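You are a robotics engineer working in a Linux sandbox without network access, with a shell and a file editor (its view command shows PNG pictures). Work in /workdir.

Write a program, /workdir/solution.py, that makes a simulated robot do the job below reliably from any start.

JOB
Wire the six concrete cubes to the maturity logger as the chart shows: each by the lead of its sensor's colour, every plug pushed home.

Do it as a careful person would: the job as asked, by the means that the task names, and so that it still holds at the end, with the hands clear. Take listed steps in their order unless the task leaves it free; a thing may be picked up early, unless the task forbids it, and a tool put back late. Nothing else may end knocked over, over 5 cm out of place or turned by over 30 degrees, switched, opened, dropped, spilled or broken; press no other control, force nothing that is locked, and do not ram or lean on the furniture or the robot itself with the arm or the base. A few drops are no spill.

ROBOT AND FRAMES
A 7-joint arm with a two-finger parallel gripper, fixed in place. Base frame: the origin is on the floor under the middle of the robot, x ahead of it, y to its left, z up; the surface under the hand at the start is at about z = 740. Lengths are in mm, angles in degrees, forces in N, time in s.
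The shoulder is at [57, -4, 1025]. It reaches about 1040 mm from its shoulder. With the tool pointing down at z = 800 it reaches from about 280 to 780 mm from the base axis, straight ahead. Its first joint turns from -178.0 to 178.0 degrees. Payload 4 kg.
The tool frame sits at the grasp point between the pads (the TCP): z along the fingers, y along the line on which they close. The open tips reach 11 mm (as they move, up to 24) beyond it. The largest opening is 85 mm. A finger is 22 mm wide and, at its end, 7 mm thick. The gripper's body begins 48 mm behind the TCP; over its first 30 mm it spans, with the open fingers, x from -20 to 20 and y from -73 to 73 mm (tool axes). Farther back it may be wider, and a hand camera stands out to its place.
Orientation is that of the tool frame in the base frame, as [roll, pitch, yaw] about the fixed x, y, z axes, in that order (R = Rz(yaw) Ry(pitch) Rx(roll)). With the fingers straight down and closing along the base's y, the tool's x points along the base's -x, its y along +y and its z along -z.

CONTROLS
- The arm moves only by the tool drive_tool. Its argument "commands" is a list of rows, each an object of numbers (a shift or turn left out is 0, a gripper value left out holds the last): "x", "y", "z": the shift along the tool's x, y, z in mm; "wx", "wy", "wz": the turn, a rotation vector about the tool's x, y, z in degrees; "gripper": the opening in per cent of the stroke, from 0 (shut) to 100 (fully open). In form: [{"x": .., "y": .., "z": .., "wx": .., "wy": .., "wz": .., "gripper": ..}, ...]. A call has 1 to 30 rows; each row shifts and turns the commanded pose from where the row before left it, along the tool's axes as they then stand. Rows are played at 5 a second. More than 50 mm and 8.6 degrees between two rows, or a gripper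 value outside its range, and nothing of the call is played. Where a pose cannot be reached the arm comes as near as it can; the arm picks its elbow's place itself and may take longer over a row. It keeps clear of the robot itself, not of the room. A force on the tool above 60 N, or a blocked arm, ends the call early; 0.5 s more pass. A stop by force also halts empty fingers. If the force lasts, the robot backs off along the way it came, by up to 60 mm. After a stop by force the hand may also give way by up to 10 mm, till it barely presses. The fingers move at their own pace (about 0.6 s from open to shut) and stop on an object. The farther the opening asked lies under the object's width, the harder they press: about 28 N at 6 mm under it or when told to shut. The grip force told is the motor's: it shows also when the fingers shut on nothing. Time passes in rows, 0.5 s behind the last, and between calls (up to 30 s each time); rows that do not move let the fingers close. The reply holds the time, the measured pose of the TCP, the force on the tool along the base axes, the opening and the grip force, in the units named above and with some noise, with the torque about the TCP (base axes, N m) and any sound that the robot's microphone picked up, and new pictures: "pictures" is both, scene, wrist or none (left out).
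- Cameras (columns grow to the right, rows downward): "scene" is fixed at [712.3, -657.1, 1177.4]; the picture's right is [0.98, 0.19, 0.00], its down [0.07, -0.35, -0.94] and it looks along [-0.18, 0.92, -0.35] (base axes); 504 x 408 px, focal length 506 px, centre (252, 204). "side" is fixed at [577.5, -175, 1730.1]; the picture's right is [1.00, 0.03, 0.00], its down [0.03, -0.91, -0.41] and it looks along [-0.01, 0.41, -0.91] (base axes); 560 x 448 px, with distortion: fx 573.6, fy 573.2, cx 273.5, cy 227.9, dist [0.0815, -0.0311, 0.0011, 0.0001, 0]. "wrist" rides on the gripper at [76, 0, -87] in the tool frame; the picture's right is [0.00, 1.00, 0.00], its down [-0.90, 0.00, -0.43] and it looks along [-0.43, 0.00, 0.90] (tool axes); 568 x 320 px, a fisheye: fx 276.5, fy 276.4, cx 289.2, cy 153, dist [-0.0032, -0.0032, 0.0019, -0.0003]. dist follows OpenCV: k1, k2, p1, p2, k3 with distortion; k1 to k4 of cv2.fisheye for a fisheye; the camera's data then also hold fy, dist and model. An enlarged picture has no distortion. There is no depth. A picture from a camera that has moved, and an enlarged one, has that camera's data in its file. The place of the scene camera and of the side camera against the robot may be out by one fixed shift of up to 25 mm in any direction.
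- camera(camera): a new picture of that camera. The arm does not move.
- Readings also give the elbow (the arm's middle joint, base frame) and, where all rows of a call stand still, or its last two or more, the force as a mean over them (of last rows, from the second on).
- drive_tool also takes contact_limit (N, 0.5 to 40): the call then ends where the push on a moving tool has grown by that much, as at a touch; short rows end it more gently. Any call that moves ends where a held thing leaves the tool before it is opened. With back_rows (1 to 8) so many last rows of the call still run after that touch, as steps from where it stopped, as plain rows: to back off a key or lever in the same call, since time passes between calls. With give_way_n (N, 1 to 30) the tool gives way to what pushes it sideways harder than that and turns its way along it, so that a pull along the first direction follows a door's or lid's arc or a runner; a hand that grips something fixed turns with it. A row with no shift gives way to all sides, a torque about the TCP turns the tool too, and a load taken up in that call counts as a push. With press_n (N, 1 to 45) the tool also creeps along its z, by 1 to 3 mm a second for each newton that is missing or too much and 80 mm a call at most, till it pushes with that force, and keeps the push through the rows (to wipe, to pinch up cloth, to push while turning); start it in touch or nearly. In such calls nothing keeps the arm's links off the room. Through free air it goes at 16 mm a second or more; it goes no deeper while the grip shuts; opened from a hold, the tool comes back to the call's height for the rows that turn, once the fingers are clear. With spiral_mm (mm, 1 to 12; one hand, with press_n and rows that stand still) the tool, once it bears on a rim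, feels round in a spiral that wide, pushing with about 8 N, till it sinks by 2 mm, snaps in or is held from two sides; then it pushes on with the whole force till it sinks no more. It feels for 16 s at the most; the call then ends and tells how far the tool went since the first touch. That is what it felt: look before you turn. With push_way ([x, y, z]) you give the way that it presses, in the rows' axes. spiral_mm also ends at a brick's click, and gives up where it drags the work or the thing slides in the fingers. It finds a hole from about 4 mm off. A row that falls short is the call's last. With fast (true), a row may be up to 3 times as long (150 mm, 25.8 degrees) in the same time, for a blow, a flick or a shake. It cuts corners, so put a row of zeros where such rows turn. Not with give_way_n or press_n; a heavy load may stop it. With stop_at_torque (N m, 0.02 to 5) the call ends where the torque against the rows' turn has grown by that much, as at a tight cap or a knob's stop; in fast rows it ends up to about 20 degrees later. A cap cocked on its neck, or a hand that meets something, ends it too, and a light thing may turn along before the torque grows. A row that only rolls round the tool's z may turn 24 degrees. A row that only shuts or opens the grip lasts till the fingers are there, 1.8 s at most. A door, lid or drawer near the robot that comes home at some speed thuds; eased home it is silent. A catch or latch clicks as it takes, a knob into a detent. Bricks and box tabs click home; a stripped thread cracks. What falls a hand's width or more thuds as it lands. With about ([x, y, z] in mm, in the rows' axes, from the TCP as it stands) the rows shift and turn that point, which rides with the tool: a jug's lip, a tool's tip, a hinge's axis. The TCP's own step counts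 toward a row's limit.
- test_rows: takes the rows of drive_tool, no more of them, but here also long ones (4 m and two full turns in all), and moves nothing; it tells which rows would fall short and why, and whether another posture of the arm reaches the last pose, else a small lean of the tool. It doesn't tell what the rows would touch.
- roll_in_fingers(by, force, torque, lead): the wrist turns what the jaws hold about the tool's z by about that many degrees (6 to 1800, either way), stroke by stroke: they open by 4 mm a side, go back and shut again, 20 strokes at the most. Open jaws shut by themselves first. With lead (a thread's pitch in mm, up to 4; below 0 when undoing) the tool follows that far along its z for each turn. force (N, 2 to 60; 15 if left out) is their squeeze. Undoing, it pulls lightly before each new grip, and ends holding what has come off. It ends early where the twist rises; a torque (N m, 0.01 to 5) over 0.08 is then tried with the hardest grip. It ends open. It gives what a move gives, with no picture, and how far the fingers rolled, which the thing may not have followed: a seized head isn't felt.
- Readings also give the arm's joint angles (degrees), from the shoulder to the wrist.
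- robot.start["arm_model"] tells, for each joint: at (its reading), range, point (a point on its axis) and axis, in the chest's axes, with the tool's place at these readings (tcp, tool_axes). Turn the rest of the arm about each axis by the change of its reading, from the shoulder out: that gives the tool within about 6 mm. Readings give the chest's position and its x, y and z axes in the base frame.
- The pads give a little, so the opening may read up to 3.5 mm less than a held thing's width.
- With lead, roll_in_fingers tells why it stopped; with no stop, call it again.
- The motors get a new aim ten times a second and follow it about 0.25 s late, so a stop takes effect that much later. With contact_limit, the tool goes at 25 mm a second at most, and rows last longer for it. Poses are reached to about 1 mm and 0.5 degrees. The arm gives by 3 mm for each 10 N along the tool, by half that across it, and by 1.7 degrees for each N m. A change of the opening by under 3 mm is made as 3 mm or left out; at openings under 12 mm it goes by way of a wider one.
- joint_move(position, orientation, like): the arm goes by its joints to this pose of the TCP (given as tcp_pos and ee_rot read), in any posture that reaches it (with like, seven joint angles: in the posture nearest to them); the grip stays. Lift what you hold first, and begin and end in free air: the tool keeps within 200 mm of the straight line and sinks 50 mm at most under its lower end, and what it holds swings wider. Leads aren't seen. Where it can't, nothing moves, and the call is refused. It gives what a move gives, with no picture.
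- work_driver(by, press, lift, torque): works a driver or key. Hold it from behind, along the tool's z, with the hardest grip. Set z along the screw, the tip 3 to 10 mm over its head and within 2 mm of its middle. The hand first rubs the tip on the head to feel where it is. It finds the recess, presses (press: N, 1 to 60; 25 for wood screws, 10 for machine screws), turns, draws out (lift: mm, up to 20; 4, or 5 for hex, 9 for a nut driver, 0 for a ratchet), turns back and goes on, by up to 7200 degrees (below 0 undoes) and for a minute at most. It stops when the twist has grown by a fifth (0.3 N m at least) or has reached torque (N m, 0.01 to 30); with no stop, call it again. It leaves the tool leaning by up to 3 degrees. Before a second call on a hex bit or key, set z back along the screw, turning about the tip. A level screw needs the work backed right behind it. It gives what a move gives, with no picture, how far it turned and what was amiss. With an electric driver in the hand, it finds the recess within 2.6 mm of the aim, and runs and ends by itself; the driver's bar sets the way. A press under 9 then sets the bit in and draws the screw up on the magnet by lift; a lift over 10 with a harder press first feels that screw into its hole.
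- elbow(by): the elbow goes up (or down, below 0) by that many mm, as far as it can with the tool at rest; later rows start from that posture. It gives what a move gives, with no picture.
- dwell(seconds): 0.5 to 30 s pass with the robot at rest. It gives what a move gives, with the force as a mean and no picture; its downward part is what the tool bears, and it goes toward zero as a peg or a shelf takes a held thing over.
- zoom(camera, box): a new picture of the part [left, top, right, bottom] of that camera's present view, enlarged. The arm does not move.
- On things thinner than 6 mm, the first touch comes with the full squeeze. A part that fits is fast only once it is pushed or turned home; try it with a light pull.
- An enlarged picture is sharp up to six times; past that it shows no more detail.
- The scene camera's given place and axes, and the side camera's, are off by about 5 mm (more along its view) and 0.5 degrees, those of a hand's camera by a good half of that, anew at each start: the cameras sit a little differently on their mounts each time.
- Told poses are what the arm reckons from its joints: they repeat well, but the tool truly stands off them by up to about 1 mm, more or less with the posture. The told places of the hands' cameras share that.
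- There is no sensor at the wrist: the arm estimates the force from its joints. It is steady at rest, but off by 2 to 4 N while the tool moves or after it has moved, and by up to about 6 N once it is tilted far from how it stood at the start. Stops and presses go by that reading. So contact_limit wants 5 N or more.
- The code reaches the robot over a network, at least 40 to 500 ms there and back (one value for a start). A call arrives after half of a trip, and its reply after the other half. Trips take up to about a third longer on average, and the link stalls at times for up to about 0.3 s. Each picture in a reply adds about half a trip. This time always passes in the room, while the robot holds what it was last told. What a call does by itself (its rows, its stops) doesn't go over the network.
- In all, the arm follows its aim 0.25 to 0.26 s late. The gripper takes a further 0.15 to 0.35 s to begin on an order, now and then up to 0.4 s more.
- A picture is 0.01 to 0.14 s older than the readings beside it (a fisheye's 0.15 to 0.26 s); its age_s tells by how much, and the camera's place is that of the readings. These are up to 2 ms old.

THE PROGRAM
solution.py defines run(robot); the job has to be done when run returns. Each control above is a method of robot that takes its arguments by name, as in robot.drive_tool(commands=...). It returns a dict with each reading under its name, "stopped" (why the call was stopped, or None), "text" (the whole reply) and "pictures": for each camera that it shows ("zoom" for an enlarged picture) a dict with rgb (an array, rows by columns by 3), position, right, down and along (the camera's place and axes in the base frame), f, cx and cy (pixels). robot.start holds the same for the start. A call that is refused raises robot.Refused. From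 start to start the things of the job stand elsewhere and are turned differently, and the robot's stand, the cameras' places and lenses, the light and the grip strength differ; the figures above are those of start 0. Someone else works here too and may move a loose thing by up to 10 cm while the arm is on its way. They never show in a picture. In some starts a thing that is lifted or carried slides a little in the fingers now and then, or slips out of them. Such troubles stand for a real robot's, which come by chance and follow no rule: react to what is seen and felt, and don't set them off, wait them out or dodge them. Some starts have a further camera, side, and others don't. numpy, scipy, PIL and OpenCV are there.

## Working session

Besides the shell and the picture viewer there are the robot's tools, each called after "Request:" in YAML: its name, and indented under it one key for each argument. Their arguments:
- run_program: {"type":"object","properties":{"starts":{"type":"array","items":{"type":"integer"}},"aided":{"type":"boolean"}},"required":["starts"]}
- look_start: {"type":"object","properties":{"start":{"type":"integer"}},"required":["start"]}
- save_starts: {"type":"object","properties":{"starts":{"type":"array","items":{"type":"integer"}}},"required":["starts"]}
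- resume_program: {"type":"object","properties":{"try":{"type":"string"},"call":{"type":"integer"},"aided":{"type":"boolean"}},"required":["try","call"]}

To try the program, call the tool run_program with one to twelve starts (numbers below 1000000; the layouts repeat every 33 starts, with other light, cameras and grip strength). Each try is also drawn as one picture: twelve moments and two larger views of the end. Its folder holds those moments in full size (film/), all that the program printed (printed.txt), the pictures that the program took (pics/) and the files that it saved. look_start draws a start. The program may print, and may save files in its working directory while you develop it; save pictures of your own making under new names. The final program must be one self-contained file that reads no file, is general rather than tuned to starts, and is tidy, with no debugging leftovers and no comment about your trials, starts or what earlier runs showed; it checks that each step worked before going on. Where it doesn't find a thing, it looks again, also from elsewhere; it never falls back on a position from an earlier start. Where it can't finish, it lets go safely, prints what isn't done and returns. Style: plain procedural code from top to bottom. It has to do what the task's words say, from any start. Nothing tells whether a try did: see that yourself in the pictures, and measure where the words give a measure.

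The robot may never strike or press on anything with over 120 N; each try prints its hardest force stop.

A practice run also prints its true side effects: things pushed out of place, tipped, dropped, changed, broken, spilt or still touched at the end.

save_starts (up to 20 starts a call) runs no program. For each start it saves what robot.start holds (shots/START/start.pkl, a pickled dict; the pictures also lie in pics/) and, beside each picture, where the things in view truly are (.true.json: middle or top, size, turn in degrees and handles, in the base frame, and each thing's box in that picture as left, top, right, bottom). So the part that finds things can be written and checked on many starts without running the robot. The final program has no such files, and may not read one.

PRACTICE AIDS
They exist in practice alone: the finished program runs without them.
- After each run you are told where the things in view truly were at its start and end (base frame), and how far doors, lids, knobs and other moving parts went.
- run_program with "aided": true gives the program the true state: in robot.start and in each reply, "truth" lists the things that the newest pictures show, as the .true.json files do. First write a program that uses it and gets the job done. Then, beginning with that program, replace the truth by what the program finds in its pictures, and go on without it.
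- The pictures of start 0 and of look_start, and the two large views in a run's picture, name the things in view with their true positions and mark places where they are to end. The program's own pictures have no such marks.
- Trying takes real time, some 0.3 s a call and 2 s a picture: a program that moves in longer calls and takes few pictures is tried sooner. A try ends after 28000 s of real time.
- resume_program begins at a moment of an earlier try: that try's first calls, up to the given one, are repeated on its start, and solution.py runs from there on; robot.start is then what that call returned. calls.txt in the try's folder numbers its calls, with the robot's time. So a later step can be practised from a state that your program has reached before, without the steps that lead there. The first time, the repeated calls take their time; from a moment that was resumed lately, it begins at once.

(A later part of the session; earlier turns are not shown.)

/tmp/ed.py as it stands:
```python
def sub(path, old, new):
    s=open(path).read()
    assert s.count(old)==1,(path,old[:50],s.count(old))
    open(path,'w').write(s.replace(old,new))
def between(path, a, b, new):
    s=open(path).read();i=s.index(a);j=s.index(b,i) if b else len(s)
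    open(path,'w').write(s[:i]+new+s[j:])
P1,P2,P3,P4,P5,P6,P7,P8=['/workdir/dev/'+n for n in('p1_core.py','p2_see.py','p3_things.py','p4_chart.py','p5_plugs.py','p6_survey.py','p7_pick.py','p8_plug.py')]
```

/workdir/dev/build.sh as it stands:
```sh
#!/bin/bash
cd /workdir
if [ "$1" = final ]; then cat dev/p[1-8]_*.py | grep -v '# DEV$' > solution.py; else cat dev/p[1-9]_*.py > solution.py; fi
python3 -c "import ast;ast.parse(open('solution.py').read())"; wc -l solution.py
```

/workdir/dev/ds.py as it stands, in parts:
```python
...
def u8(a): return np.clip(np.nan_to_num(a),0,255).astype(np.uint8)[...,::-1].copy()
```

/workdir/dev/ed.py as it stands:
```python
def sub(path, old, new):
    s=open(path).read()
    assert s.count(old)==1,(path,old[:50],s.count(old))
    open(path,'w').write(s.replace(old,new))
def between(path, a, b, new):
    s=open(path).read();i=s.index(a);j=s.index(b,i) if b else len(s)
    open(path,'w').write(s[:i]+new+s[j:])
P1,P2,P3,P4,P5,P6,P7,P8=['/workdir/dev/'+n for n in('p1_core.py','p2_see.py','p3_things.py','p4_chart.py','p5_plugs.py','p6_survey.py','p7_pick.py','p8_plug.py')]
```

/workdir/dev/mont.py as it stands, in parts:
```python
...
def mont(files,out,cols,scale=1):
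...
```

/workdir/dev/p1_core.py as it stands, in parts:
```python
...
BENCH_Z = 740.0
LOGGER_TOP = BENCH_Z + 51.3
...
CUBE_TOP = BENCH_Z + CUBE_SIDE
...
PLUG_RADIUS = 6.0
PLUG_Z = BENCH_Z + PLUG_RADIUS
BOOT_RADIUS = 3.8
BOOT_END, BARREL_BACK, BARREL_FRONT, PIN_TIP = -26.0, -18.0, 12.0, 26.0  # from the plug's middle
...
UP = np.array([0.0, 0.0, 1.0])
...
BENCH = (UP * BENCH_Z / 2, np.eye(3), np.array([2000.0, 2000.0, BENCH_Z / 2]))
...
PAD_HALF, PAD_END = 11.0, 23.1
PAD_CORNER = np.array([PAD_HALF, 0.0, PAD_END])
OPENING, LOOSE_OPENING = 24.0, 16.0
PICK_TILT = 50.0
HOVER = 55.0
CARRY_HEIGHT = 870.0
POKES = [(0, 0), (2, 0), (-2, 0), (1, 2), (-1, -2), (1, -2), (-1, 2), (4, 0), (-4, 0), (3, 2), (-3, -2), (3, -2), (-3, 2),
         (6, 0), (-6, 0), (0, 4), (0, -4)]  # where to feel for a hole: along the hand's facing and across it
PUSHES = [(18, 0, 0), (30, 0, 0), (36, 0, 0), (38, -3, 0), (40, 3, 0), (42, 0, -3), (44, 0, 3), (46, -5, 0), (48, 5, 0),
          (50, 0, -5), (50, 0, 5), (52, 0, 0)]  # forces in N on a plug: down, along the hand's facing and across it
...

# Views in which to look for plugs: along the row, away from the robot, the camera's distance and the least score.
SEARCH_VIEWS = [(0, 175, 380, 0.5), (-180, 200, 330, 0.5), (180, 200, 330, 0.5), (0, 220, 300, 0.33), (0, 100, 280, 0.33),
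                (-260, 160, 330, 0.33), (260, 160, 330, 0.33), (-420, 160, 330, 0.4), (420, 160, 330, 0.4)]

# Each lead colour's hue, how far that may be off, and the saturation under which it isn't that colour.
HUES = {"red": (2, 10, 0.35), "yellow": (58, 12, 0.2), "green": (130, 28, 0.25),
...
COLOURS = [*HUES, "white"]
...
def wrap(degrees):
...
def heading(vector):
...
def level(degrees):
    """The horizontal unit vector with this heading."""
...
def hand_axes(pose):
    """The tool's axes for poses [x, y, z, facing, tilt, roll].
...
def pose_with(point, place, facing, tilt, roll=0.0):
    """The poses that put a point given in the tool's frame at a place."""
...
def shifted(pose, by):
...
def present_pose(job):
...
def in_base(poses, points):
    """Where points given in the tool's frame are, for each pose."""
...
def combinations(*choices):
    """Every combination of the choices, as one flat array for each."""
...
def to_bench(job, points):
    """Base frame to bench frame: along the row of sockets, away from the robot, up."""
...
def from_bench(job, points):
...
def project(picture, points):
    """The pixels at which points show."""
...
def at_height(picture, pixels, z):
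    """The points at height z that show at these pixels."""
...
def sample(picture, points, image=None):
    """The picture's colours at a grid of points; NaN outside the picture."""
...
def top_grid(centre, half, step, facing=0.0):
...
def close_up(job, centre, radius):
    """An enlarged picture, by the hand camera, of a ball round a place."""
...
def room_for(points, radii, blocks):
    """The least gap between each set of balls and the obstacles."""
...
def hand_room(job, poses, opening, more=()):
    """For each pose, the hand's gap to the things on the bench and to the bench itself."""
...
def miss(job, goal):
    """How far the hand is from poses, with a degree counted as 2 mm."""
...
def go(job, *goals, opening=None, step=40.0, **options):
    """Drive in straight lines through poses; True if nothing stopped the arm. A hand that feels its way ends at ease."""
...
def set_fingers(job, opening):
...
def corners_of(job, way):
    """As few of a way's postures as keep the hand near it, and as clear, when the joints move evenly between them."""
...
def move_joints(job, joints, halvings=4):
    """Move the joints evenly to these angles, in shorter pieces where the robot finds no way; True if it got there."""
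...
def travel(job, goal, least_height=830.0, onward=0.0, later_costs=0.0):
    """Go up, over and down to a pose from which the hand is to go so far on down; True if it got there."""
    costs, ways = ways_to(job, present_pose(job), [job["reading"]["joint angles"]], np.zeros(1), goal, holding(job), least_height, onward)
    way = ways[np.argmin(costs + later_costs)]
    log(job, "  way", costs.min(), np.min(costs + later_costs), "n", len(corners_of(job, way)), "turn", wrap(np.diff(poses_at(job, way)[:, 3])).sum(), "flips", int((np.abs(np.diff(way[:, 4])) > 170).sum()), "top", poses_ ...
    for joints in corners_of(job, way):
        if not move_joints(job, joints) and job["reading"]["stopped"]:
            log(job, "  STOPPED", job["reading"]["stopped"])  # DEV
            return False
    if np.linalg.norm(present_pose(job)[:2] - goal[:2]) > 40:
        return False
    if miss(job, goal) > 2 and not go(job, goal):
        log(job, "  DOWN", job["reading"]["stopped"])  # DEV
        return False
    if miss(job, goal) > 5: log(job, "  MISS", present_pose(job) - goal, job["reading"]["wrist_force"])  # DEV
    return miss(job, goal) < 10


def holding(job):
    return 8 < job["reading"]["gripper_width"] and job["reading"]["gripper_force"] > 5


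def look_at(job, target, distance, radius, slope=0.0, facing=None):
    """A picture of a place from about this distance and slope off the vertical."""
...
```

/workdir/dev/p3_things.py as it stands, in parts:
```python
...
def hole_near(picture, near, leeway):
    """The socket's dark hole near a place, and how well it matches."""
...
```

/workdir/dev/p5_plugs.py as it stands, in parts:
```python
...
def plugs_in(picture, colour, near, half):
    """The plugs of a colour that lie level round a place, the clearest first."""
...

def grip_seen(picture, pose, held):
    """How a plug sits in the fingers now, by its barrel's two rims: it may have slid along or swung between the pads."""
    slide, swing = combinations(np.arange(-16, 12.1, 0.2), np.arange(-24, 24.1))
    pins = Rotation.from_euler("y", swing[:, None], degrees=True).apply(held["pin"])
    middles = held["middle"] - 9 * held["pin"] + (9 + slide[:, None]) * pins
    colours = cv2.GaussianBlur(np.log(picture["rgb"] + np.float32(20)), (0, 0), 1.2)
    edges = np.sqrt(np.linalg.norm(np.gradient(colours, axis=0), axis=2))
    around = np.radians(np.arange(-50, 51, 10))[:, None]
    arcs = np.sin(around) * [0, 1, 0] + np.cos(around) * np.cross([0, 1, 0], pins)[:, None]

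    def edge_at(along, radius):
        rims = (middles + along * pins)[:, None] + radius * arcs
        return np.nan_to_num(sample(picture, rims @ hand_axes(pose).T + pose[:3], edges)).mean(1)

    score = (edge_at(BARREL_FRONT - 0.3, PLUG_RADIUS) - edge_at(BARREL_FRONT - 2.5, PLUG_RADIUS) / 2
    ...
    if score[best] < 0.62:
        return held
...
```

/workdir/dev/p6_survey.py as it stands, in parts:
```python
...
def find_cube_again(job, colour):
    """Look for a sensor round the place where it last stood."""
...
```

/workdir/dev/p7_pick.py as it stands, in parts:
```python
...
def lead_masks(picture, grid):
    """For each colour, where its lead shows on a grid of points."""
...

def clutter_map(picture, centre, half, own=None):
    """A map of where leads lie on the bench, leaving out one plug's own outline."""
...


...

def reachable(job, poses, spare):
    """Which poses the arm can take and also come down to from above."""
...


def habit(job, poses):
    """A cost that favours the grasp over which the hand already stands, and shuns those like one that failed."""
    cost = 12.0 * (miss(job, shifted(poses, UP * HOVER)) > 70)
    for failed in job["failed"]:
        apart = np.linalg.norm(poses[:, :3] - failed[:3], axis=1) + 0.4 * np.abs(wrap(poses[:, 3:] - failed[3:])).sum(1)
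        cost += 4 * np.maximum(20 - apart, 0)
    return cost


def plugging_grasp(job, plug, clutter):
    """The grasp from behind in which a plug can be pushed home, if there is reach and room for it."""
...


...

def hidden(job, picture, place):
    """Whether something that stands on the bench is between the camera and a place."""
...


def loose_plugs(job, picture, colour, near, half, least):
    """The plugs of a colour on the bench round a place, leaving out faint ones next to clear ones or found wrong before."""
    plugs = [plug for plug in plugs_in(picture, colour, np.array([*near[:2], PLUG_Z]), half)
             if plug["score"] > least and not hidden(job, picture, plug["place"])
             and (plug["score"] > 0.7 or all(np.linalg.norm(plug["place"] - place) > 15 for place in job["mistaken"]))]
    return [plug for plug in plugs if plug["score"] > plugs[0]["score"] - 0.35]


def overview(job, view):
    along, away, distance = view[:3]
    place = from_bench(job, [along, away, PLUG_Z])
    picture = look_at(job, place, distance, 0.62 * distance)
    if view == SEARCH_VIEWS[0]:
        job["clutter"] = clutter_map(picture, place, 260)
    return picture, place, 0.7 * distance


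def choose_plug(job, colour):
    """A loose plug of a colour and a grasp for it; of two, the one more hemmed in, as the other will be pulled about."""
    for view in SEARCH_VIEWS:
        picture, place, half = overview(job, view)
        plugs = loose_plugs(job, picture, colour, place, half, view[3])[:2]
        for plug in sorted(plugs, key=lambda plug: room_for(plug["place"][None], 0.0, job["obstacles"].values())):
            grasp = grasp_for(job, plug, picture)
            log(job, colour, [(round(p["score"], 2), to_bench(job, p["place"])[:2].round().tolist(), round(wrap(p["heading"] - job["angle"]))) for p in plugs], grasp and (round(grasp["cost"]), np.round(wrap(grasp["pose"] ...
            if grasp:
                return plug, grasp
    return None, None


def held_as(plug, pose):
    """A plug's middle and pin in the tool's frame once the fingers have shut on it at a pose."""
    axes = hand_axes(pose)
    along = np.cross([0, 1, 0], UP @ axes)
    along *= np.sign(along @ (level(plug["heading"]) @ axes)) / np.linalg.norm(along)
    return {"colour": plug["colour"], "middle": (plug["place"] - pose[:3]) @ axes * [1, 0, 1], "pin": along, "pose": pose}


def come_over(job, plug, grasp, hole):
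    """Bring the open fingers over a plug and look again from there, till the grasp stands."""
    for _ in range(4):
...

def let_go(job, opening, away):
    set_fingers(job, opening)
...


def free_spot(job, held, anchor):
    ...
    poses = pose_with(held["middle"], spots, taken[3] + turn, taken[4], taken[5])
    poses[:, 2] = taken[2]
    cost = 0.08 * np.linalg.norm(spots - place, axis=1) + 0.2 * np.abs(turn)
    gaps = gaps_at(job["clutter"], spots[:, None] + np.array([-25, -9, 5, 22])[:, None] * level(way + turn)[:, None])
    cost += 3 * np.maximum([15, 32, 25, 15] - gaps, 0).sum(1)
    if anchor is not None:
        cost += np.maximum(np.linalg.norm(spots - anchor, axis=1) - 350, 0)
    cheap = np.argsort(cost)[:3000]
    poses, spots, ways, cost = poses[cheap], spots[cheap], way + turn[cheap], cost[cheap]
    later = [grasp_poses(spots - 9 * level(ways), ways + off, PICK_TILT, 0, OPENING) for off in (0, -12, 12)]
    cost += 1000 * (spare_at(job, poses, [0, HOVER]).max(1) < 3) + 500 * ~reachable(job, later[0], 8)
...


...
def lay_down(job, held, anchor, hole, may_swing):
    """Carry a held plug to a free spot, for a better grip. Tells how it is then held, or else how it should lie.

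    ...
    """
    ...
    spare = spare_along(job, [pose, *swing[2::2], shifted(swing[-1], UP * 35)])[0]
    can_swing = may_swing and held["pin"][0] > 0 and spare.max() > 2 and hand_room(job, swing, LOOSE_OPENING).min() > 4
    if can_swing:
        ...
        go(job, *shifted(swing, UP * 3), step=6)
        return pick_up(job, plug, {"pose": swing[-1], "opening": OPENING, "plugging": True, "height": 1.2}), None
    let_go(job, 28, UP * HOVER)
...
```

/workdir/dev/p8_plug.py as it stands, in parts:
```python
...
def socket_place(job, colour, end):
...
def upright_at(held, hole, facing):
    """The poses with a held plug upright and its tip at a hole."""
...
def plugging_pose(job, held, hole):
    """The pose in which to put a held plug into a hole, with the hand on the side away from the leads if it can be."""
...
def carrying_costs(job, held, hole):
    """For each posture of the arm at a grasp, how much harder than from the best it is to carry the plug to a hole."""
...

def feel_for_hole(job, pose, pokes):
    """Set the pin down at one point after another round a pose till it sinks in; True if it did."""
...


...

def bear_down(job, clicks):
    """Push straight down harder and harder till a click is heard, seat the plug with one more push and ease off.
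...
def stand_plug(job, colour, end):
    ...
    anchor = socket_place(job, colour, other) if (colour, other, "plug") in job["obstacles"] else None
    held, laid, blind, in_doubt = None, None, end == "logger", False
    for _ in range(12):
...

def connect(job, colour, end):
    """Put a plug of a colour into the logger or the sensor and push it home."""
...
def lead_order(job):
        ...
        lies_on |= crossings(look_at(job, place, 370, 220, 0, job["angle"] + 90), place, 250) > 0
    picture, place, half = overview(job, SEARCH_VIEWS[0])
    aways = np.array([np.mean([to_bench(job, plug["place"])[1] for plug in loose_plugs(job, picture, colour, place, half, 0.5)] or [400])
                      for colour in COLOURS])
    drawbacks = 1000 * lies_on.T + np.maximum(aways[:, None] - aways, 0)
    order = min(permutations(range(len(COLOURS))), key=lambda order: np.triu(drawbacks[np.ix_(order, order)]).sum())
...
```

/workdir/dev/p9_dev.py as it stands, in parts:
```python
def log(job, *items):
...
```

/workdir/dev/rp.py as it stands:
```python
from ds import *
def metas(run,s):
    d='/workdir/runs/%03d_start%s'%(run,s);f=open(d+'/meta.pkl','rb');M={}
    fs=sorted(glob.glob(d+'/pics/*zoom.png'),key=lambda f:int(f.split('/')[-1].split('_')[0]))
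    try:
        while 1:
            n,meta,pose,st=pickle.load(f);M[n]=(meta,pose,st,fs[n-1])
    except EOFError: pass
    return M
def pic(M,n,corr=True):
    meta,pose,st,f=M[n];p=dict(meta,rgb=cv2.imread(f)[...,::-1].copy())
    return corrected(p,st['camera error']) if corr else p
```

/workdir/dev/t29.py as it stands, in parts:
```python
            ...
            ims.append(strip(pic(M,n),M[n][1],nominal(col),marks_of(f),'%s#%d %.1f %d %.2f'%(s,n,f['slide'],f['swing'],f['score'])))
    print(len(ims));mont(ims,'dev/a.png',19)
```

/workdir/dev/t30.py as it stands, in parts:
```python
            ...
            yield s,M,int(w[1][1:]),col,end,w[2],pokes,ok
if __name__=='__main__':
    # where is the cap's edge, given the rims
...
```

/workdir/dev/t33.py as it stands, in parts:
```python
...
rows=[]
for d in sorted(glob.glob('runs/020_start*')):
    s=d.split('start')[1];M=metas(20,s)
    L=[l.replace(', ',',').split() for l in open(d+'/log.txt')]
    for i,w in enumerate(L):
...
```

```bash
cd /workdir; cat > dev/e1.py <<'E'
from ed import *
# ---- constants
between(P1,'POKES = [','PUSHES = ','')
sub(P1,'''# Views in which to look for plugs: along the row, away from the robot, the camera's distance and the least score.
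SEARCH_VIEWS = [(0, 175, 380, 0.5), (-180, 200, 330, 0.5), (180, 200, 330, 0.5), (0, 220, 300, 0.33), (0, 100, 280, 0.33),
                (-260, 160, 330, 0.33), (260, 160, 330, 0.33), (-420, 160, 330, 0.4), (420, 160, 330, 0.4)]
''','''# Views in which to look for plugs: along the row, away from the robot, the camera's distance and the least score.
FIRST_VIEWS = [(0, 175, 380, 0.5), (-180, 200, 330, 0.5), (180, 200, 330, 0.5)]
MORE_VIEWS = [(0, 220, 300, 0.33), (0, 100, 280, 0.33), (-260, 160, 330, 0.33), (260, 160, 330, 0.33), (-420, 160, 330, 0.4),
              (420, 160, 330, 0.4), (-200, -40, 330, 0.4), (200, -40, 330, 0.4)]
''')
sub(P1,'''    """Go up, over and down to a pose from which the hand is to go so far on down; True if it got there."""
''','''    """Go up, over and down to a pose from which the hand is to go so far on down; True if it got there.

    The way ends where a lead in tow begins to pull.
    """
''')
sub(P1,'''    for joints in corners_of(job, way):
        if not move_joints(job, joints) and job["reading"]["stopped"]:
            log(job, "  STOPPED", job["reading"]["stopped"])  # DEV
            return False
''','''    most_pull = max(13, pull(job) + 4) if holding(job) else np.inf
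    for joints in corners_of(job, way):
        if not move_joints(job, joints) and job["reading"]["stopped"] or pull(job) > most_pull:
            log(job, "  STOPPED", job["reading"]["stopped"])  # DEV
            return False
''')
sub(P1,'''    return 8 < job["reading"]["gripper_width"] and job["reading"]["gripper_force"] > 5
''','''    return job["reading"]["gripper_width"] > 0.8 and job["reading"]["gripper_force"] > 5


def pull(job):
    return np.linalg.norm(job["reading"]["wrist_force"])
''')
# ---- grip
between(P5,'def grip_seen(',None,'''def grip_seen(picture, pose, held, slides):
    """How a plug sits in the fingers, by its barrel's two rims: it may have slid along the pads or swung between them."""
    slide, swing = combinations(np.arange(*slides, 0.2), np.arange(-28, 28.1))

    def plug_at(slide, swing):
        pin = Rotation.from_euler("y", swing[..., None], degrees=True).apply(held["pin"])
        return held["middle"] - PINCH * held["pin"] + (PINCH + slide[..., None]) * pin, pin

    middles, pins = plug_at(slide, swing)
    colours = cv2.GaussianBlur(np.log(picture["rgb"] + np.float32(20)), (0, 0), 1.2)
    edges = np.sqrt(np.linalg.norm(np.gradient(colours, axis=0), axis=2))
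    around = np.radians(np.arange(-50, 51, 10))[:, None]
    arcs = np.sin(around) * [0, 1, 0] + np.cos(around) * np.cross([0, 1, 0], pins)[:, None]

    def edge_at(along, radius):
        rims = (middles + along * pins)[:, None] + radius * arcs
        return np.nan_to_num(sample(picture, rims @ hand_axes(pose).T + pose[:3], edges)).mean(1)

    score = (edge_at(BARREL_FRONT - 0.3, PLUG_RADIUS) - edge_at(BARREL_FRONT - 2.5, PLUG_RADIUS) / 2
             + edge_at(BARREL_BACK + 0.9, BOOT_RADIUS) - edge_at(BARREL_BACK + 4, PLUG_RADIUS) / 2)
    best = np.argmax(score - 0.002 * np.abs(slide) - 0.004 * np.abs(swing))
    middle, pin = plug_at(slide[best], swing[best] - np.clip(0.35 * swing[best], -2, 2))
    return dict(held, middle=middle, pin=pin, slide=slide[best], swing=swing[best], score=score[best])


def look_at_grip(job, held, slides):
    centre = in_base(present_pose(job), [held["middle"] + np.mean(slides) * held["pin"]])[0]
    return grip_seen(close_up(job, centre, 32 + np.ptp(slides) / 2), present_pose(job), held, slides)


def sits_well(grip, leeway=0.0):
    """Whether a plug is held so that it can be set into a hole: held farther back it skews, and swung it buckles."""
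    return grip["score"] > 0.6 - leeway / 60 and -5.5 - leeway < grip["slide"] < 3.1 + leeway and abs(grip["swing"]) < 11 + leeway
''')
sub(P1,'PICK_TILT = 50.0\n','PICK_TILT = 50.0\nPINCH = 9.0  # how far behind its middle a plug is held\n')

# ---- picking
between(P7,'def clutter_map(','def reachable(','''def gap_map(grid, taken):
    return {"corner": grid[0, 0], "gaps": cv2.distanceTransform(np.uint8(~taken), cv2.DIST_L2, 5)}


def gaps_at(gap_map, points):
    """How far points are from the nearest thing on a map."""
    index = np.round((points[..., :2] - gap_map["corner"][:2]) * [1, -1]).astype(int)
    inside = ((index >= 0) & (index < len(gap_map["gaps"]))).all(-1)
    index = np.clip(index, 0, len(gap_map["gaps"]) - 1)
    return gap_map["gaps"][index[..., 1], index[..., 0]] * inside


def clutter_map(picture, centre, half):
    """A map of where leads lie on the bench or it isn't seen."""
    grid = top_grid(np.array([*centre[:2], BENCH_Z + 3]), half, 1.0)
    return gap_map(grid, np.any(lead_masks(picture, grid), 0) | np.isnan(sample(picture, grid)[..., 0]))


def follow_lead(own_map, start, way):
    """Points 6 mm apart along a lead from its plug's boot on, with the lead's heading at each."""
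    points, ways, lost = [start], [way], 0
    turns = np.arange(-36, 37, 3.0)
    while len(points) < 24 and lost < 3:
        ahead = points[-1] + np.arange(3, 13, 1.5)[:, None, None] * level(ways[-1] + turns)
        sides = [gaps_at(own_map, ahead + side * level(ways[-1] + turns + 90)) for side in (-1.5, 0, 1.5)]
        misfit = np.minimum(sides, 4).mean((0, 1)) + 0.012 * np.abs(turns)
        lost = lost + 1 if misfit.min() > 1.6 else 0
        ways.append(ways[-1] + turns[misfit.argmin()])
        points.append(points[-1] + 6 * level(ways[-1]))
    return np.array(points[:len(points) - lost]), np.array(ways[:len(ways) - lost])


def surroundings(picture, plug):
    """Maps of all leads, of other colours and of other plugs round a plug; its own lead; and where others lie across it."""
    z = plug["place"][2] - 3
    grid = top_grid(np.array([*plug["place"][:2], z]), 170, 1.0)
    masks, unseen = lead_masks(picture, grid), np.isnan(sample(picture, grid)[..., 0])
    shown, pin = at_height(picture, project(picture, plug["place"]), z), level(plug["heading"])
    along, across = (grid - shown) @ pin, np.abs((grid - shown) @ level(plug["heading"] + 90))
    outside = (np.abs(along) > 30) | (across > PLUG_RADIUS + 2)
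    own = masks.pop(COLOURS.index(plug["colour"])) > 0
    others, thick = np.zeros_like(own), np.zeros_like(own)
    for mask in masks:
        _, labels = cv2.connectedComponents(mask)
        others |= (mask > 0) & (np.bincount(labels.ravel(), outside.ravel())[labels] > 30)
    for mask in masks + [np.uint8(own & outside)]:
        thick |= cv2.morphologyEx(mask, cv2.MORPH_OPEN, cv2.getStructuringElement(cv2.MORPH_ELLIPSE, (9, 9))) > 0
    covers = others & (across < 3.5) & (along > BOOT_END) & (along < PIN_TIP - 6)
    return {"leads": gap_map(grid, others | own & outside | unseen), "others": gap_map(grid, others | unseen),
            "plugs": gap_map(grid, thick), "covers": grid[covers] + 8 * UP if covers.sum() > 10 else np.zeros((0, 3)),
            "lead": follow_lead(gap_map(grid, own), shown + BOOT_END * pin, plug["heading"] + 180)}


def pad_corners(opening):
    return np.array([(x, y, PAD_END) for x in (-PAD_HALF, PAD_HALF) for y in (-opening / 2 - 6, opening / 2 + 6)])


def grasp_poses(place, facing, tilt, roll, opening):
    """Poses with the pads' lower ends round a plug's axis at a place, and just touching what it lies on."""
    facing, tilt, roll = np.broadcast_arrays(facing, tilt, roll)
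    pinch = np.stack([-8 * np.clip(tilt / 25, -1, 1), 0 * tilt, 0 * tilt + PAD_END - 4], -1)
    poses = pose_with(pinch, place, facing, tilt, roll)
    poses[..., 2] += place[..., 2] - PLUG_RADIUS - in_base(poses, pad_corners(opening))[..., 2].min(-1)
    return poses


def crowding(gap_map, poses, opening, inner=7.0):
    """The share of the fingers' way down and inwards that runs over something on a map."""
    along, across = combinations(np.arange(-10, 11, 4), np.arange(inner, opening / 2 + 8, 2.5))
    ways = level(poses[:, 3:4] + [0, 90])
    middles = in_base(poses, pad_corners(0))
    weights = np.exp(-(middles[..., 2:] - middles[..., 2:].min(1, keepdims=True)) / 8)
    middles = (middles * weights).sum(1) / weights.sum(1)
    points = middles[:, None] + np.c_[np.r_[along, along], np.r_[across, -across]] @ ways
    return (gaps_at(gap_map, points) < 1).mean(1)


def traps(near, poses):
    """Which grasps would get a lead that lies across the plug between the fingers."""
    in_tool = (near["covers"] - poses[:, None, :3]) @ hand_axes(poses)
    return (np.abs(in_tool[..., 0]) < PAD_HALF + 6).any(1)


''')
between(P7,'def plugging_grasp(','def hidden(','''def plugging_grasp(job, plug, near):
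    """The grasp from behind in which a plug can be pushed home, if there is reach and room for it."""
    turn, behind = combinations([0, -8, 8, -16, 16], PINCH + np.array([0, -1.5, 2]))
    poses = grasp_poses(plug["place"] - behind[:, None] * level(plug["heading"]), plug["heading"] + turn, PICK_TILT, 0, OPENING)
    crowd, room = crowding(near["leads"], poses, OPENING), hand_room(job, poses, OPENING)
    cost = np.abs(turn) + 2 * np.abs(behind - PINCH) + 300 * crowd + np.maximum(12 - room, 0) + habit(job, poses)
    good = reachable(job, poses, 3) & (room > 4) & (crowd < 0.04) & (cost < 60)
    if not good.any():
        return None
    return {"kind": "plugging", "pose": poses[good][cost[good].argmin()], "opening": OPENING, "cost": cost[good].min(), "height": 1.2}


def fetching_grasp(job, plug, near):
    """Any grasp in which a plug can be moved to a better place; held upright, the pads can stay above the leads beside it."""
    best, off_top = None, UP * 6 * (plug["place"][2] > PLUG_Z)
    for opening, turns in ((18, [0]), (OPENING, [0, -10, 10]), (32, [-20, 20, -30, 30]), (40, [-40, 40])):
        turn, about, tilt, roll, behind = combinations(turns, [0, 180], np.arange(-30, 56, 10), np.arange(-21, 22, 7), [9, 3, -4, -9])
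        poses = grasp_poses(plug["place"] - behind[:, None] * level(plug["heading"]),
                            plug["heading"] + turn + about, tilt, roll, opening)
        cost = 50 + 0.02 * turn ** 2 + 0.12 * roll ** 2 + 0.1 * np.abs(tilt - 15) + 0.3 * np.abs(behind - 3) + 4 * (opening < OPENING)
        cost += 15 * (about > 0)
        good = reachable(job, poses, 3) & ~traps(near, poses)
        poses, cost, upright = poses[good], cost[good], ((np.abs(tilt) <= 10) & (roll == 0))[good]
        if good.any():
            room, crowd = hand_room(job, shifted(poses, off_top), opening), crowding(near["leads"], poses, opening)
            cost += np.where(upright, 70, 200) * crowd + 500 * crowding(near["plugs"], poses, opening)
            cost += 2 * np.maximum(12 - room, 0) + 1000 * (room < 3) + habit(job, poses)
            pick = cost.argmin()
            if cost[pick] < (best["cost"] if best else 1000):
                best = {"kind": "fetching", "pose": poses[pick], "opening": opening, "cost": cost[pick],
                        "height": 3.6 if upright[pick] and crowd[pick] > 0.02 else 1.2}
    return best


def drawing_grasp(job, plug, near):
    """A grasp on a plug's lead, by which it can be drawn out from among other things."""
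    points, ways = near["lead"]
    number, turn, about, tilt, opening = combinations(np.arange(2, len(points) - 1), [0, -20, 20], [0, 180], [-25, 0, 15, 30, 45], [0])
    if len(number) == 0 or plug["place"][2] > PLUG_Z:
        return None
    places = points[number.astype(int)] + 3 * UP
    poses = grasp_poses(places, ways[number.astype(int)] + turn + about, tilt, 0, 18)
    room = hand_room(job, poses, 18)
    cost = 95 + 0.8 * number + 0.02 * turn ** 2 + 0.1 * np.abs(tilt - 15) + 2 * np.maximum(12 - room, 0) + habit(job, poses)
    cost += 300 * crowding(near["others"], poses, 18, 1.0) + 500 * crowding(near["plugs"], poses, 18, 1.0)
    cost += 1000 * ((room < 3) | traps(near, poses) | ~reachable(job, poses, 3))
    if cost.min() > 1000:
        return None
    return {"kind": "drawing", "pose": poses[cost.argmin()], "opening": 18, "cost": cost.min(), "height": 0.6}


def grasp_for(job, plug, picture):
    """The best grasp for a plug, with the way in which to slide it out if a lead lies across it."""
    near = surroundings(picture, plug)
    if plug["score"] > 0.55 and plug["place"][2] == PLUG_Z and len(near["covers"]) == 0:
        grasp = plugging_grasp(job, plug, near)
        if grasp:
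            return grasp
    grasps = [grasp for grasp in (fetching_grasp(job, plug, near), drawing_grasp(job, plug, near)) if grasp]
    if not grasps:
        return None
    grasp = min(grasps, key=lambda grasp: grasp["cost"])
    pinch = in_base(grasp["pose"], [[0, 0, PAD_END]])[0]
    if len(near["covers"]):
        grasp["way out"] = level(heading(pinch - near["covers"].mean(0)))
    grasp["alone"] = grasp["kind"] == "fetching" and gaps_at(near["others"], near["lead"][0][:5]).min() > 3 and "way out" not in grasp
    return grasp


''')
between(P7,'def loose_plugs(','def let_go(','''def loose_plugs(job, picture, colour, near, half, least):
    """The loose plugs of a colour round a place, leaving out faint ones next to clear ones or found wrong before."""
    plugs = [plug for plug in plugs_in(picture, colour, near, half)
             if plug["score"] > least and not hidden(job, picture, plug["place"]) and rests(job, plug["place"])
             and (plug["score"] > 0.7 or all(np.linalg.norm(plug["place"] - place) > 15 for place in job["mistaken"]))]
    return [plug for plug in plugs if plug["score"] > plugs[0]["score"] - 0.35]


def rests(job, place):
    """Whether there is something under a place for a plug to lie on."""
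    return room_for(place[None], PLUG_RADIUS + 2, [BENCH, *job["obstacles"].values()]) < 0


def overview(job, place, distance):
    picture = look_at(job, place, distance, 0.62 * distance)
    if distance == FIRST_VIEWS[0][2]:
        job["clutter"] = clutter_map(picture, place, 260)
    return picture


def search_views(job, colour):
    """Where to look for a plug: on the bench, on the logger, on its cube and in the bench's corners."""
    def on_bench(views):
        return [(from_bench(job, [along, away, PLUG_Z]), distance, least) for along, away, distance, least in views]

    tops = [from_bench(job, [0, 0, LOGGER_TOP]), np.array([*job["sensors"][colour][:2], CUBE_TOP])]
    return on_bench(FIRST_VIEWS) + [(top + PLUG_RADIUS * UP, 240, 0.4) for top in tops] + on_bench(MORE_VIEWS)


def choose_plug(job, colour):
    """A loose plug of a colour and a grasp for it; of two, the one more hemmed in, as the other will be pulled about."""
    for place, distance, least in search_views(job, colour):
        picture = overview(job, place, distance)
        plugs = loose_plugs(job, picture, colour, place, 0.7 * distance, least)[:2]
        for plug in sorted(plugs, key=lambda plug: room_for(plug["place"][None], 0.0, job["obstacles"].values())):
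            grasp = grasp_for(job, plug, picture)
            log(job, colour, [(round(p["score"], 2), to_bench(job, p["place"]).round().tolist(), round(wrap(p["heading"] - job["angle"]))) for p in plugs], grasp and (grasp["kind"], round(grasp["cost"]), np.round(wrap(grasp["pose"][3:] - [plug["heading"], 0, 0])).tolist(), "way out" in grasp))  # DEV
            if grasp:
                return plug, grasp
    return None, None


def held_as(plug, pose):
    """A plug's middle and pin in the tool's frame once the fingers have shut on it at a pose."""
    axes = hand_axes(pose)
    along = np.cross([0, 1, 0], UP @ axes)
    along *= np.copysign(1, along @ (level(plug["heading"]) @ axes)) / np.linalg.norm(along)
    return {"colour": plug["colour"], "middle": (plug["place"] - pose[:3]) @ axes * [1, 0, 1], "pin": along, "pose": pose}


def come_over(job, plug, grasp, hole):
    """Bring the open fingers over a plug and look again from there, till the grasp stands."""
    for _ in range(4):
        hover, planned = shifted(grasp["pose"], UP * HOVER), grasp
        later_costs = carrying_costs(job, held_as(plug, grasp["pose"]), hole) if grasp["kind"] == "plugging" else 0.0
        set_fingers(job, max([OPENING] + [wide for wide in (36, 48, 60) if hand_room(job, hover, wide)[0] > 10]))
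        if not travel(job, hover, onward=HOVER, later_costs=later_costs):
            break
        picture = close_up(job, plug["place"], 100)
        plugs = loose_plugs(job, picture, plug["colour"], plug["place"], 60, 0.36)
        log(job, " near", [(round(p["score"], 2), (p["place"] - plug["place"]).round(1)[:2].tolist(), round(wrap(p["heading"] - plug["heading"]))) for p in plugs])  # DEV
        if not plugs:
            job["mistaken"].append(plug["place"])
            break
        plug = min(plugs, key=lambda other: np.linalg.norm(other["place"] - plug["place"]))
        grasp = grasp_for(job, plug, picture)
        log(job, " grasp", grasp and (grasp["kind"], round(grasp["cost"]), "way out" in grasp, grasp.get("alone")))  # DEV
        if not grasp:
            break
        if miss(job, shifted(grasp["pose"], UP * HOVER)) < 70 and grasp["kind"] in (planned["kind"], "fetching"):
            return plug, grasp
    job["failed"].append(planned["pose"])
    return None, None


def take(job, plug, grasp):
    """Lower the fingers round a plug and pick it up. Tells how it is held, or None."""
    if go(job, shifted(grasp["pose"], UP * HOVER), opening=grasp["opening"]):
        go(job, shifted(grasp["pose"], UP * 16), step=20)
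    return pick_up(job, plug, grasp)


def shut_at(job, pose, height):
    """Feel for the ground with the open fingers and shut them just above it. Tells how high they touched, and their opening."""
    if not job["reading"]["stopped"]:
        go(job, shifted(pose, UP * -3), step=2.5, contact_limit=6)
    touch = present_pose(job)[2] - pose[2]
    if touch > 8:
        return touch, 0.0
    go(job, shifted(pose, UP * (touch + (height if touch < 2.2 else 0.3))))
    return touch, set_fingers(job, 0)


def pick_up(job, plug, grasp):
    """Shut the fingers on a plug and lift it. Tells how it is held, or None.

    For plugging, the grip is looked at first, and taken anew where the plug lies farther along than was thought.
    """
    pose, kind = grasp["pose"], grasp["kind"]
    for tries_left in (2, 1, 0):
        touch, width = shut_at(job, pose, grasp["height"])
        log(job, " take", kind, "touch", touch, "width", width, "miss", miss(job, pose), "up", grasp["height"])  # DEV
        if not (0.8 < width < 9 if kind == "drawing" else 9 < width < 26):
            job["failed"].append(pose)
            if plug["score"] < 0.7:
                job["mistaken"].append(plug["place"])
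            let_go(job, grasp["opening"], UP * HOVER)
            return None
        held = dict(held_as(plug, present_pose(job)), firm=False, alone=grasp.get("alone", True))
        if kind != "plugging" or touch > 2.2 or width > 13.5:
            break
        grip = look_at_grip(job, held, (-24, 16))
        log(job, " grip", grip["slide"], round(grip["swing"]), grip["score"])  # DEV
        held["firm"], shift = sits_well(grip), (grip["slide"] + 1.5) * level(plug["heading"])
        if held["firm"] or np.linalg.norm(shift) < 3 or not tries_left or hand_room(job, shifted(pose, shift), LOOSE_OPENING)[0] < 3:
            break
        plug, pose = dict(plug, place=plug["place"] + shift), shifted(pose, shift)
        set_fingers(job, LOOSE_OPENING)
        go(job, shifted(pose, UP * 2.5), step=6)
    if kind == "plugging" and not held["firm"]:
        job["failed"].append(pose)
    slid = shifted(np.tile(present_pose(job), (4, 1)), np.outer([55, 35, 20, 0], grasp.get("way out", [0, 0, 0])) + 6 * UP)
    slid = slid[np.argmax(np.r_[(reachable(job, slid, 2) & (hand_room(job, slid, 12) > 5))[:3], True])]
    go(job, slid, shifted(slid, UP * 29), step=15)
    return held if holding(job) else None


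''')
sub(P7,'''    poses[:, 2] = taken[2]
''','''    poses[:, 2] = taken[2] + PLUG_Z - place[2]
''')
sub(P7,'''    if anchor is not None:
''','''    for failed in job["failed"]:
        cost += np.maximum(60 - np.linalg.norm(spots - failed[:3], axis=1), 0)
    if anchor is not None:
''')
sub(P7,'spots - 9 * level(ways)','spots - PINCH * level(ways)')
sub(P7,'can_swing = may_swing and held["pin"][0] > 0','can_swing = may_swing and held["alone"] and held["pin"][0] > 0')
sub(P7,'{"pose": swing[-1], "opening": OPENING, "plugging": True, "height": 1.2}','{"kind": "plugging", "pose": swing[-1], "opening": OPENING, "height": 1.2}')

# ---- plugging
between(P8,'def feel_for_hole(','def bear_down(','''def next_aim(tried):
    """Where by a hole to set the pin down, along the hand's facing and across it: the likeliest place not yet tried."""
    aims = np.transpose(combinations(np.arange(-5, 6, 0.25), np.arange(-3, 3.1, 0.5)))
    near_tried = (cdist(aims, np.reshape(tried, (-1, 2))) < 1.8).any(1)
    return aims[np.argmin(np.linalg.norm((aims - [1, 0]) * [1, 1.7], axis=1) + 20 * near_tried)]


def feel_for_hole(job, held, grip, hole, facing):
    """Set the pin down at a hole; where it doesn't sink in, look where it has landed and aim anew.

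    Tells how the plug sits in the fingers once it is in, or None.
    """
    ways, tried = level(np.array([facing, facing + 90])), []
    for _ in range(7):
        pose = upright_at(grip, hole + next_aim(tried) @ ways, facing)
        rise = max(hole[2] + 4 - tip_of(job, grip)[2], 2 * len(tried[:1]))
        go(job, shifted(present_pose(job), UP * rise), shifted(pose, UP * (4 if tried else 18)), shifted(pose, UP * 4), step=12)
        go(job, shifted(pose, UP * -16), step=1.6, contact_limit=12)
        depth, before = pose[2] - present_pose(job)[2], grip
        grip = look_at_grip(job, held, (grip["slide"] - 9, grip["slide"] + 4))
        log(job, " poke", next_aim(tried), "depth", depth, "fit", grip["slide"], round(grip["swing"]), grip["score"], "tip", np.r_[ways @ (tip_of(job, grip) - hole), (tip_of(job, grip) - hole)[2]])  # DEV
        if not holding(job) or grip["score"] < 0.5 or abs(grip["swing"] - before["swing"]) > 14:
            break
        if depth > 5.8 and tip_of(job, grip)[2] < hole[2] - 4.5:
            return dict(before, middle=before["middle"] + min(grip["slide"] - before["slide"], 0) * before["pin"])
        if not sits_well(grip, 5):
            break
        tried.append(ways @ (tip_of(job, grip) - hole))
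    go(job, shifted(present_pose(job), UP * (30 + max(depth, 0))), step=10)
    return None


def tip_of(job, grip):
    return in_base(present_pose(job), [grip["middle"] + PIN_TIP * grip["pin"]])[0]


def set_in(job, held, end, blind):
    """Carry a held plug to its socket and stand it in the hole; 'blind' allows that where the hole doesn't show.

    Tells the pose in which the fingers can then push on the plug's shoulder, or None, and whether the hole showed.
    """
    hole = socket_place(job, held["colour"], end)
    pose = plugging_pose(job, held, hole)
    if not travel(job, shifted(pose, UP * 30), CARRY_HEIGHT, 45):
        log(job, " CARRY FAILED", job["reading"]["gripper_width"])  # DEV
        job["failed"].append(pose)
        return None, True
    picture = close_up(job, hole + 35 * UP, 58)
    grip = grip_seen(picture, present_pose(job), held, (-14, 12))
    seen, match = hole_near(picture, hole, 4 if end == "logger" else 15)
    shows = match > 0.7 + 0.012 * np.linalg.norm(seen - hole)
    log(job, " hole", "facing", wrap(pose[3] - job["angle"]), match, (seen - hole) @ level(np.array([pose[3], pose[3] + 90])).T, "fit", grip["slide"], round(grip["swing"]), grip["score"])  # DEV
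    job["held"] = held  # DEV
    if holding(job) and sits_well(grip, 4) and (shows or blind):
        grip = feel_for_hole(job, held, grip, seen if shows else hole, pose[3])
        if grip:
            now = present_pose(job)
            shoulder = in_base(now, [grip["middle"] + BARREL_BACK * grip["pin"]])[0]
            return pose_with(PAD_CORNER, shoulder + 3 * UP, now[3], np.clip(now[4], -50, -30)), shows
    return None, shows


''')
between(P8,'    held, laid, blind, in_doubt = None','def connect(','''    held, laid, swings, blind, in_doubt = None, None, 0, end == "logger", False
    for _ in range(14):
        hole, clicks = socket_place(job, colour, end), job["clicks"]
        if held and held["firm"]:
            pose, shows = set_in(job, held, end, blind)
            if pose is not None:
                return pose, clicks
            held = dict(held, firm=False) if holding(job) else None
            in_doubt = not (shows or blind)
        elif held:
            held, laid = lay_down(job, held, anchor, hole, may_swing=not in_doubt and swings % 3 < 2)
            swings += 1
        else:
            if in_doubt:
                find_cube_again(job, colour)
                blind, in_doubt = True, False
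            if laid:
                pose = grasp_poses(laid["place"] - PINCH * level(laid["heading"]), laid["heading"], PICK_TILT, 0, OPENING)
                plug, grasp, laid = laid, {"kind": "plugging", "pose": pose}, None
            else:
                plug, grasp = choose_plug(job, colour)
                if not plug:
                    break
            plug, grasp = come_over(job, plug, grasp, hole)
            held = plug and take(job, plug, grasp)
    if held:
        lay_down(job, held, anchor, hole, may_swing=False)
    return None, job["clicks"]


''')
sub(P8,'''    picture, place, half = overview(job, SEARCH_VIEWS[0])
    aways = np.array([np.mean([to_bench(job, plug["place"])[1] for plug in loose_plugs(job, picture, colour, place, half, 0.5)] or [400])
                      for colour in COLOURS])
''','''    place, distance, least = search_views(job, COLOURS[0])[0]
    picture = overview(job, place, distance)
    plugs = [loose_plugs(job, picture, colour, place, 0.7 * distance, least) for colour in COLOURS]
    aways = np.array([np.mean([to_bench(job, plug["place"])[1] for plug in pair] or [400]) for pair in plugs])
''')
E
python3 dev/e1.py && dev/build.sh && grep -n "set_fingers(job, 85)" -B4 -A3 dev/p1_core.py
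```

```text
1694 solution.py
544-    cost += 5 * np.maximum(30 - hand_room(job, poses, 85, job["cables"].values()), 0)
545-    if miss(job, poses[cost.argmin()]) > 5:
546-        travel(job, poses[cost.argmin()])
547-    if job["reading"]["gripper_width"] < 80:
548:        set_fingers(job, 85)
549-    return close_up(job, target, radius)
```

```bash
cd /workdir; cat > dev/t34.py <<'E'
from rp import *
import time
def job_at(M,n):
    meta,pose,st,_=M[n];job=dict(st)
    job['reading']={'tcp_pos':pose[:3],'ee_rot':Rotation.from_matrix(hand_axes(pose)).as_euler('xyz',degrees=True),'t':0}
    return job
def draw(p,plug,near,grasp,txt,half=75,sc=2.0):
    g=top_grid(np.array([*plug['place'][:2],plug['place'][2]-3]),half,1/sc)
    im=u8(sample(p,g));px=lambda q:(int(round((q[0]-g[0,0,0])*sc)),int(round((g[0,0,1]-q[1])*sc)))
    for key,col in(('others',(0,0,0)),('plugs',(255,0,255))):
        m=np.uint8(gaps_at(near[key],g)<0.5);cs,_=cv2.findContours(m,cv2.RETR_LIST,cv2.CHAIN_APPROX_NONE);cv2.drawContours(im,cs,-1,col,1)
    for q in near['covers']: cv2.circle(im,px(q),1,(255,255,0),-1)
    for q in near['lead'][0]: cv2.circle(im,px(q),2,(0,128,255),-1)
    if grasp:
        for sy in(-1,1):
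            o=grasp['opening']/2;c=in_base(grasp['pose'],[[x,sy*y,PAD_END] for x,y in((-11,o),(11,o),(11,o+7),(-11,o+7))])
            cv2.polylines(im,[np.array([px(q) for q in c])],True,(0,0,255),1)
    cv2.putText(im,txt,(2,14),0,0.5,(200,0,0),2);return im
if __name__=='__main__':
  ims=[];cnt={};T=[]
  for d in sorted(glob.glob('runs/020_start*')):
    s=d.split('start')[1]
    if len(sys.argv)>1 and s not in sys.argv[1:]: continue
    M=metas(20,s);L=[l.replace(', ',',').split() for l in open(d+'/log.txt')]
    for i,w in enumerate(L):
        if w[2]=='==': col,end=w[3:5]
        if w[2]=='near' and w[3]!='[]' and L[i+1][2]=='take':
            if s=='17' and int(w[1][1:])>85: continue
            n=int(w[1][1:]);job=job_at(M,n);p=pic(M,n);pose=M[n][1]
            c=in_base(pose,[[0,0,20]])[0];c[2]=PLUG_Z
            pl=loose_plugs(job,p,col,c,50,0.36)
            if not pl: print(s,n,'none');continue
            plug=min(pl,key=lambda q:np.linalg.norm(q['place']-c))
            t=time.time();near=surroundings(p,plug);g=grasp_for(job,plug,p);T.append(time.time()-t)
            tk=L[i+1];old='plugging' if tk[3]=='True' else 'fetching';k=g and g['kind']
            bad=not 9<float(tk[7])<13.5
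            key=(old,k,bad);cnt[key]=cnt.get(key,0)+1
            if k!=old or len(near['covers']) or bad:
                ims.append(draw(p,plug,near,g,'%s#%d %s %s>%s %d t%.0f w%.0f'%(s,n,col[0],old[0],k and k[0],g['cost'] if g else 0,float(tk[5]),float(tk[7]))))
  print(cnt,np.mean(T),len(ims));mont(ims,'dev/a.png',6)
E
time python3 dev/t34.py
```

```text
{('fetching', 'fetching', False): 88, ('plugging', 'plugging', False): 69, ('fetching', 'drawing', True): 7, ('fetching', 'fetching', True): 14, ('plugging', 'fetching', False): 4, ('plugging', 'drawing', False): 2, ('fetching', 'drawing', False): 2} 0.7828842119504047 37
real	3m27.359s
user	3m21.205s
sys	0m6.973s
```

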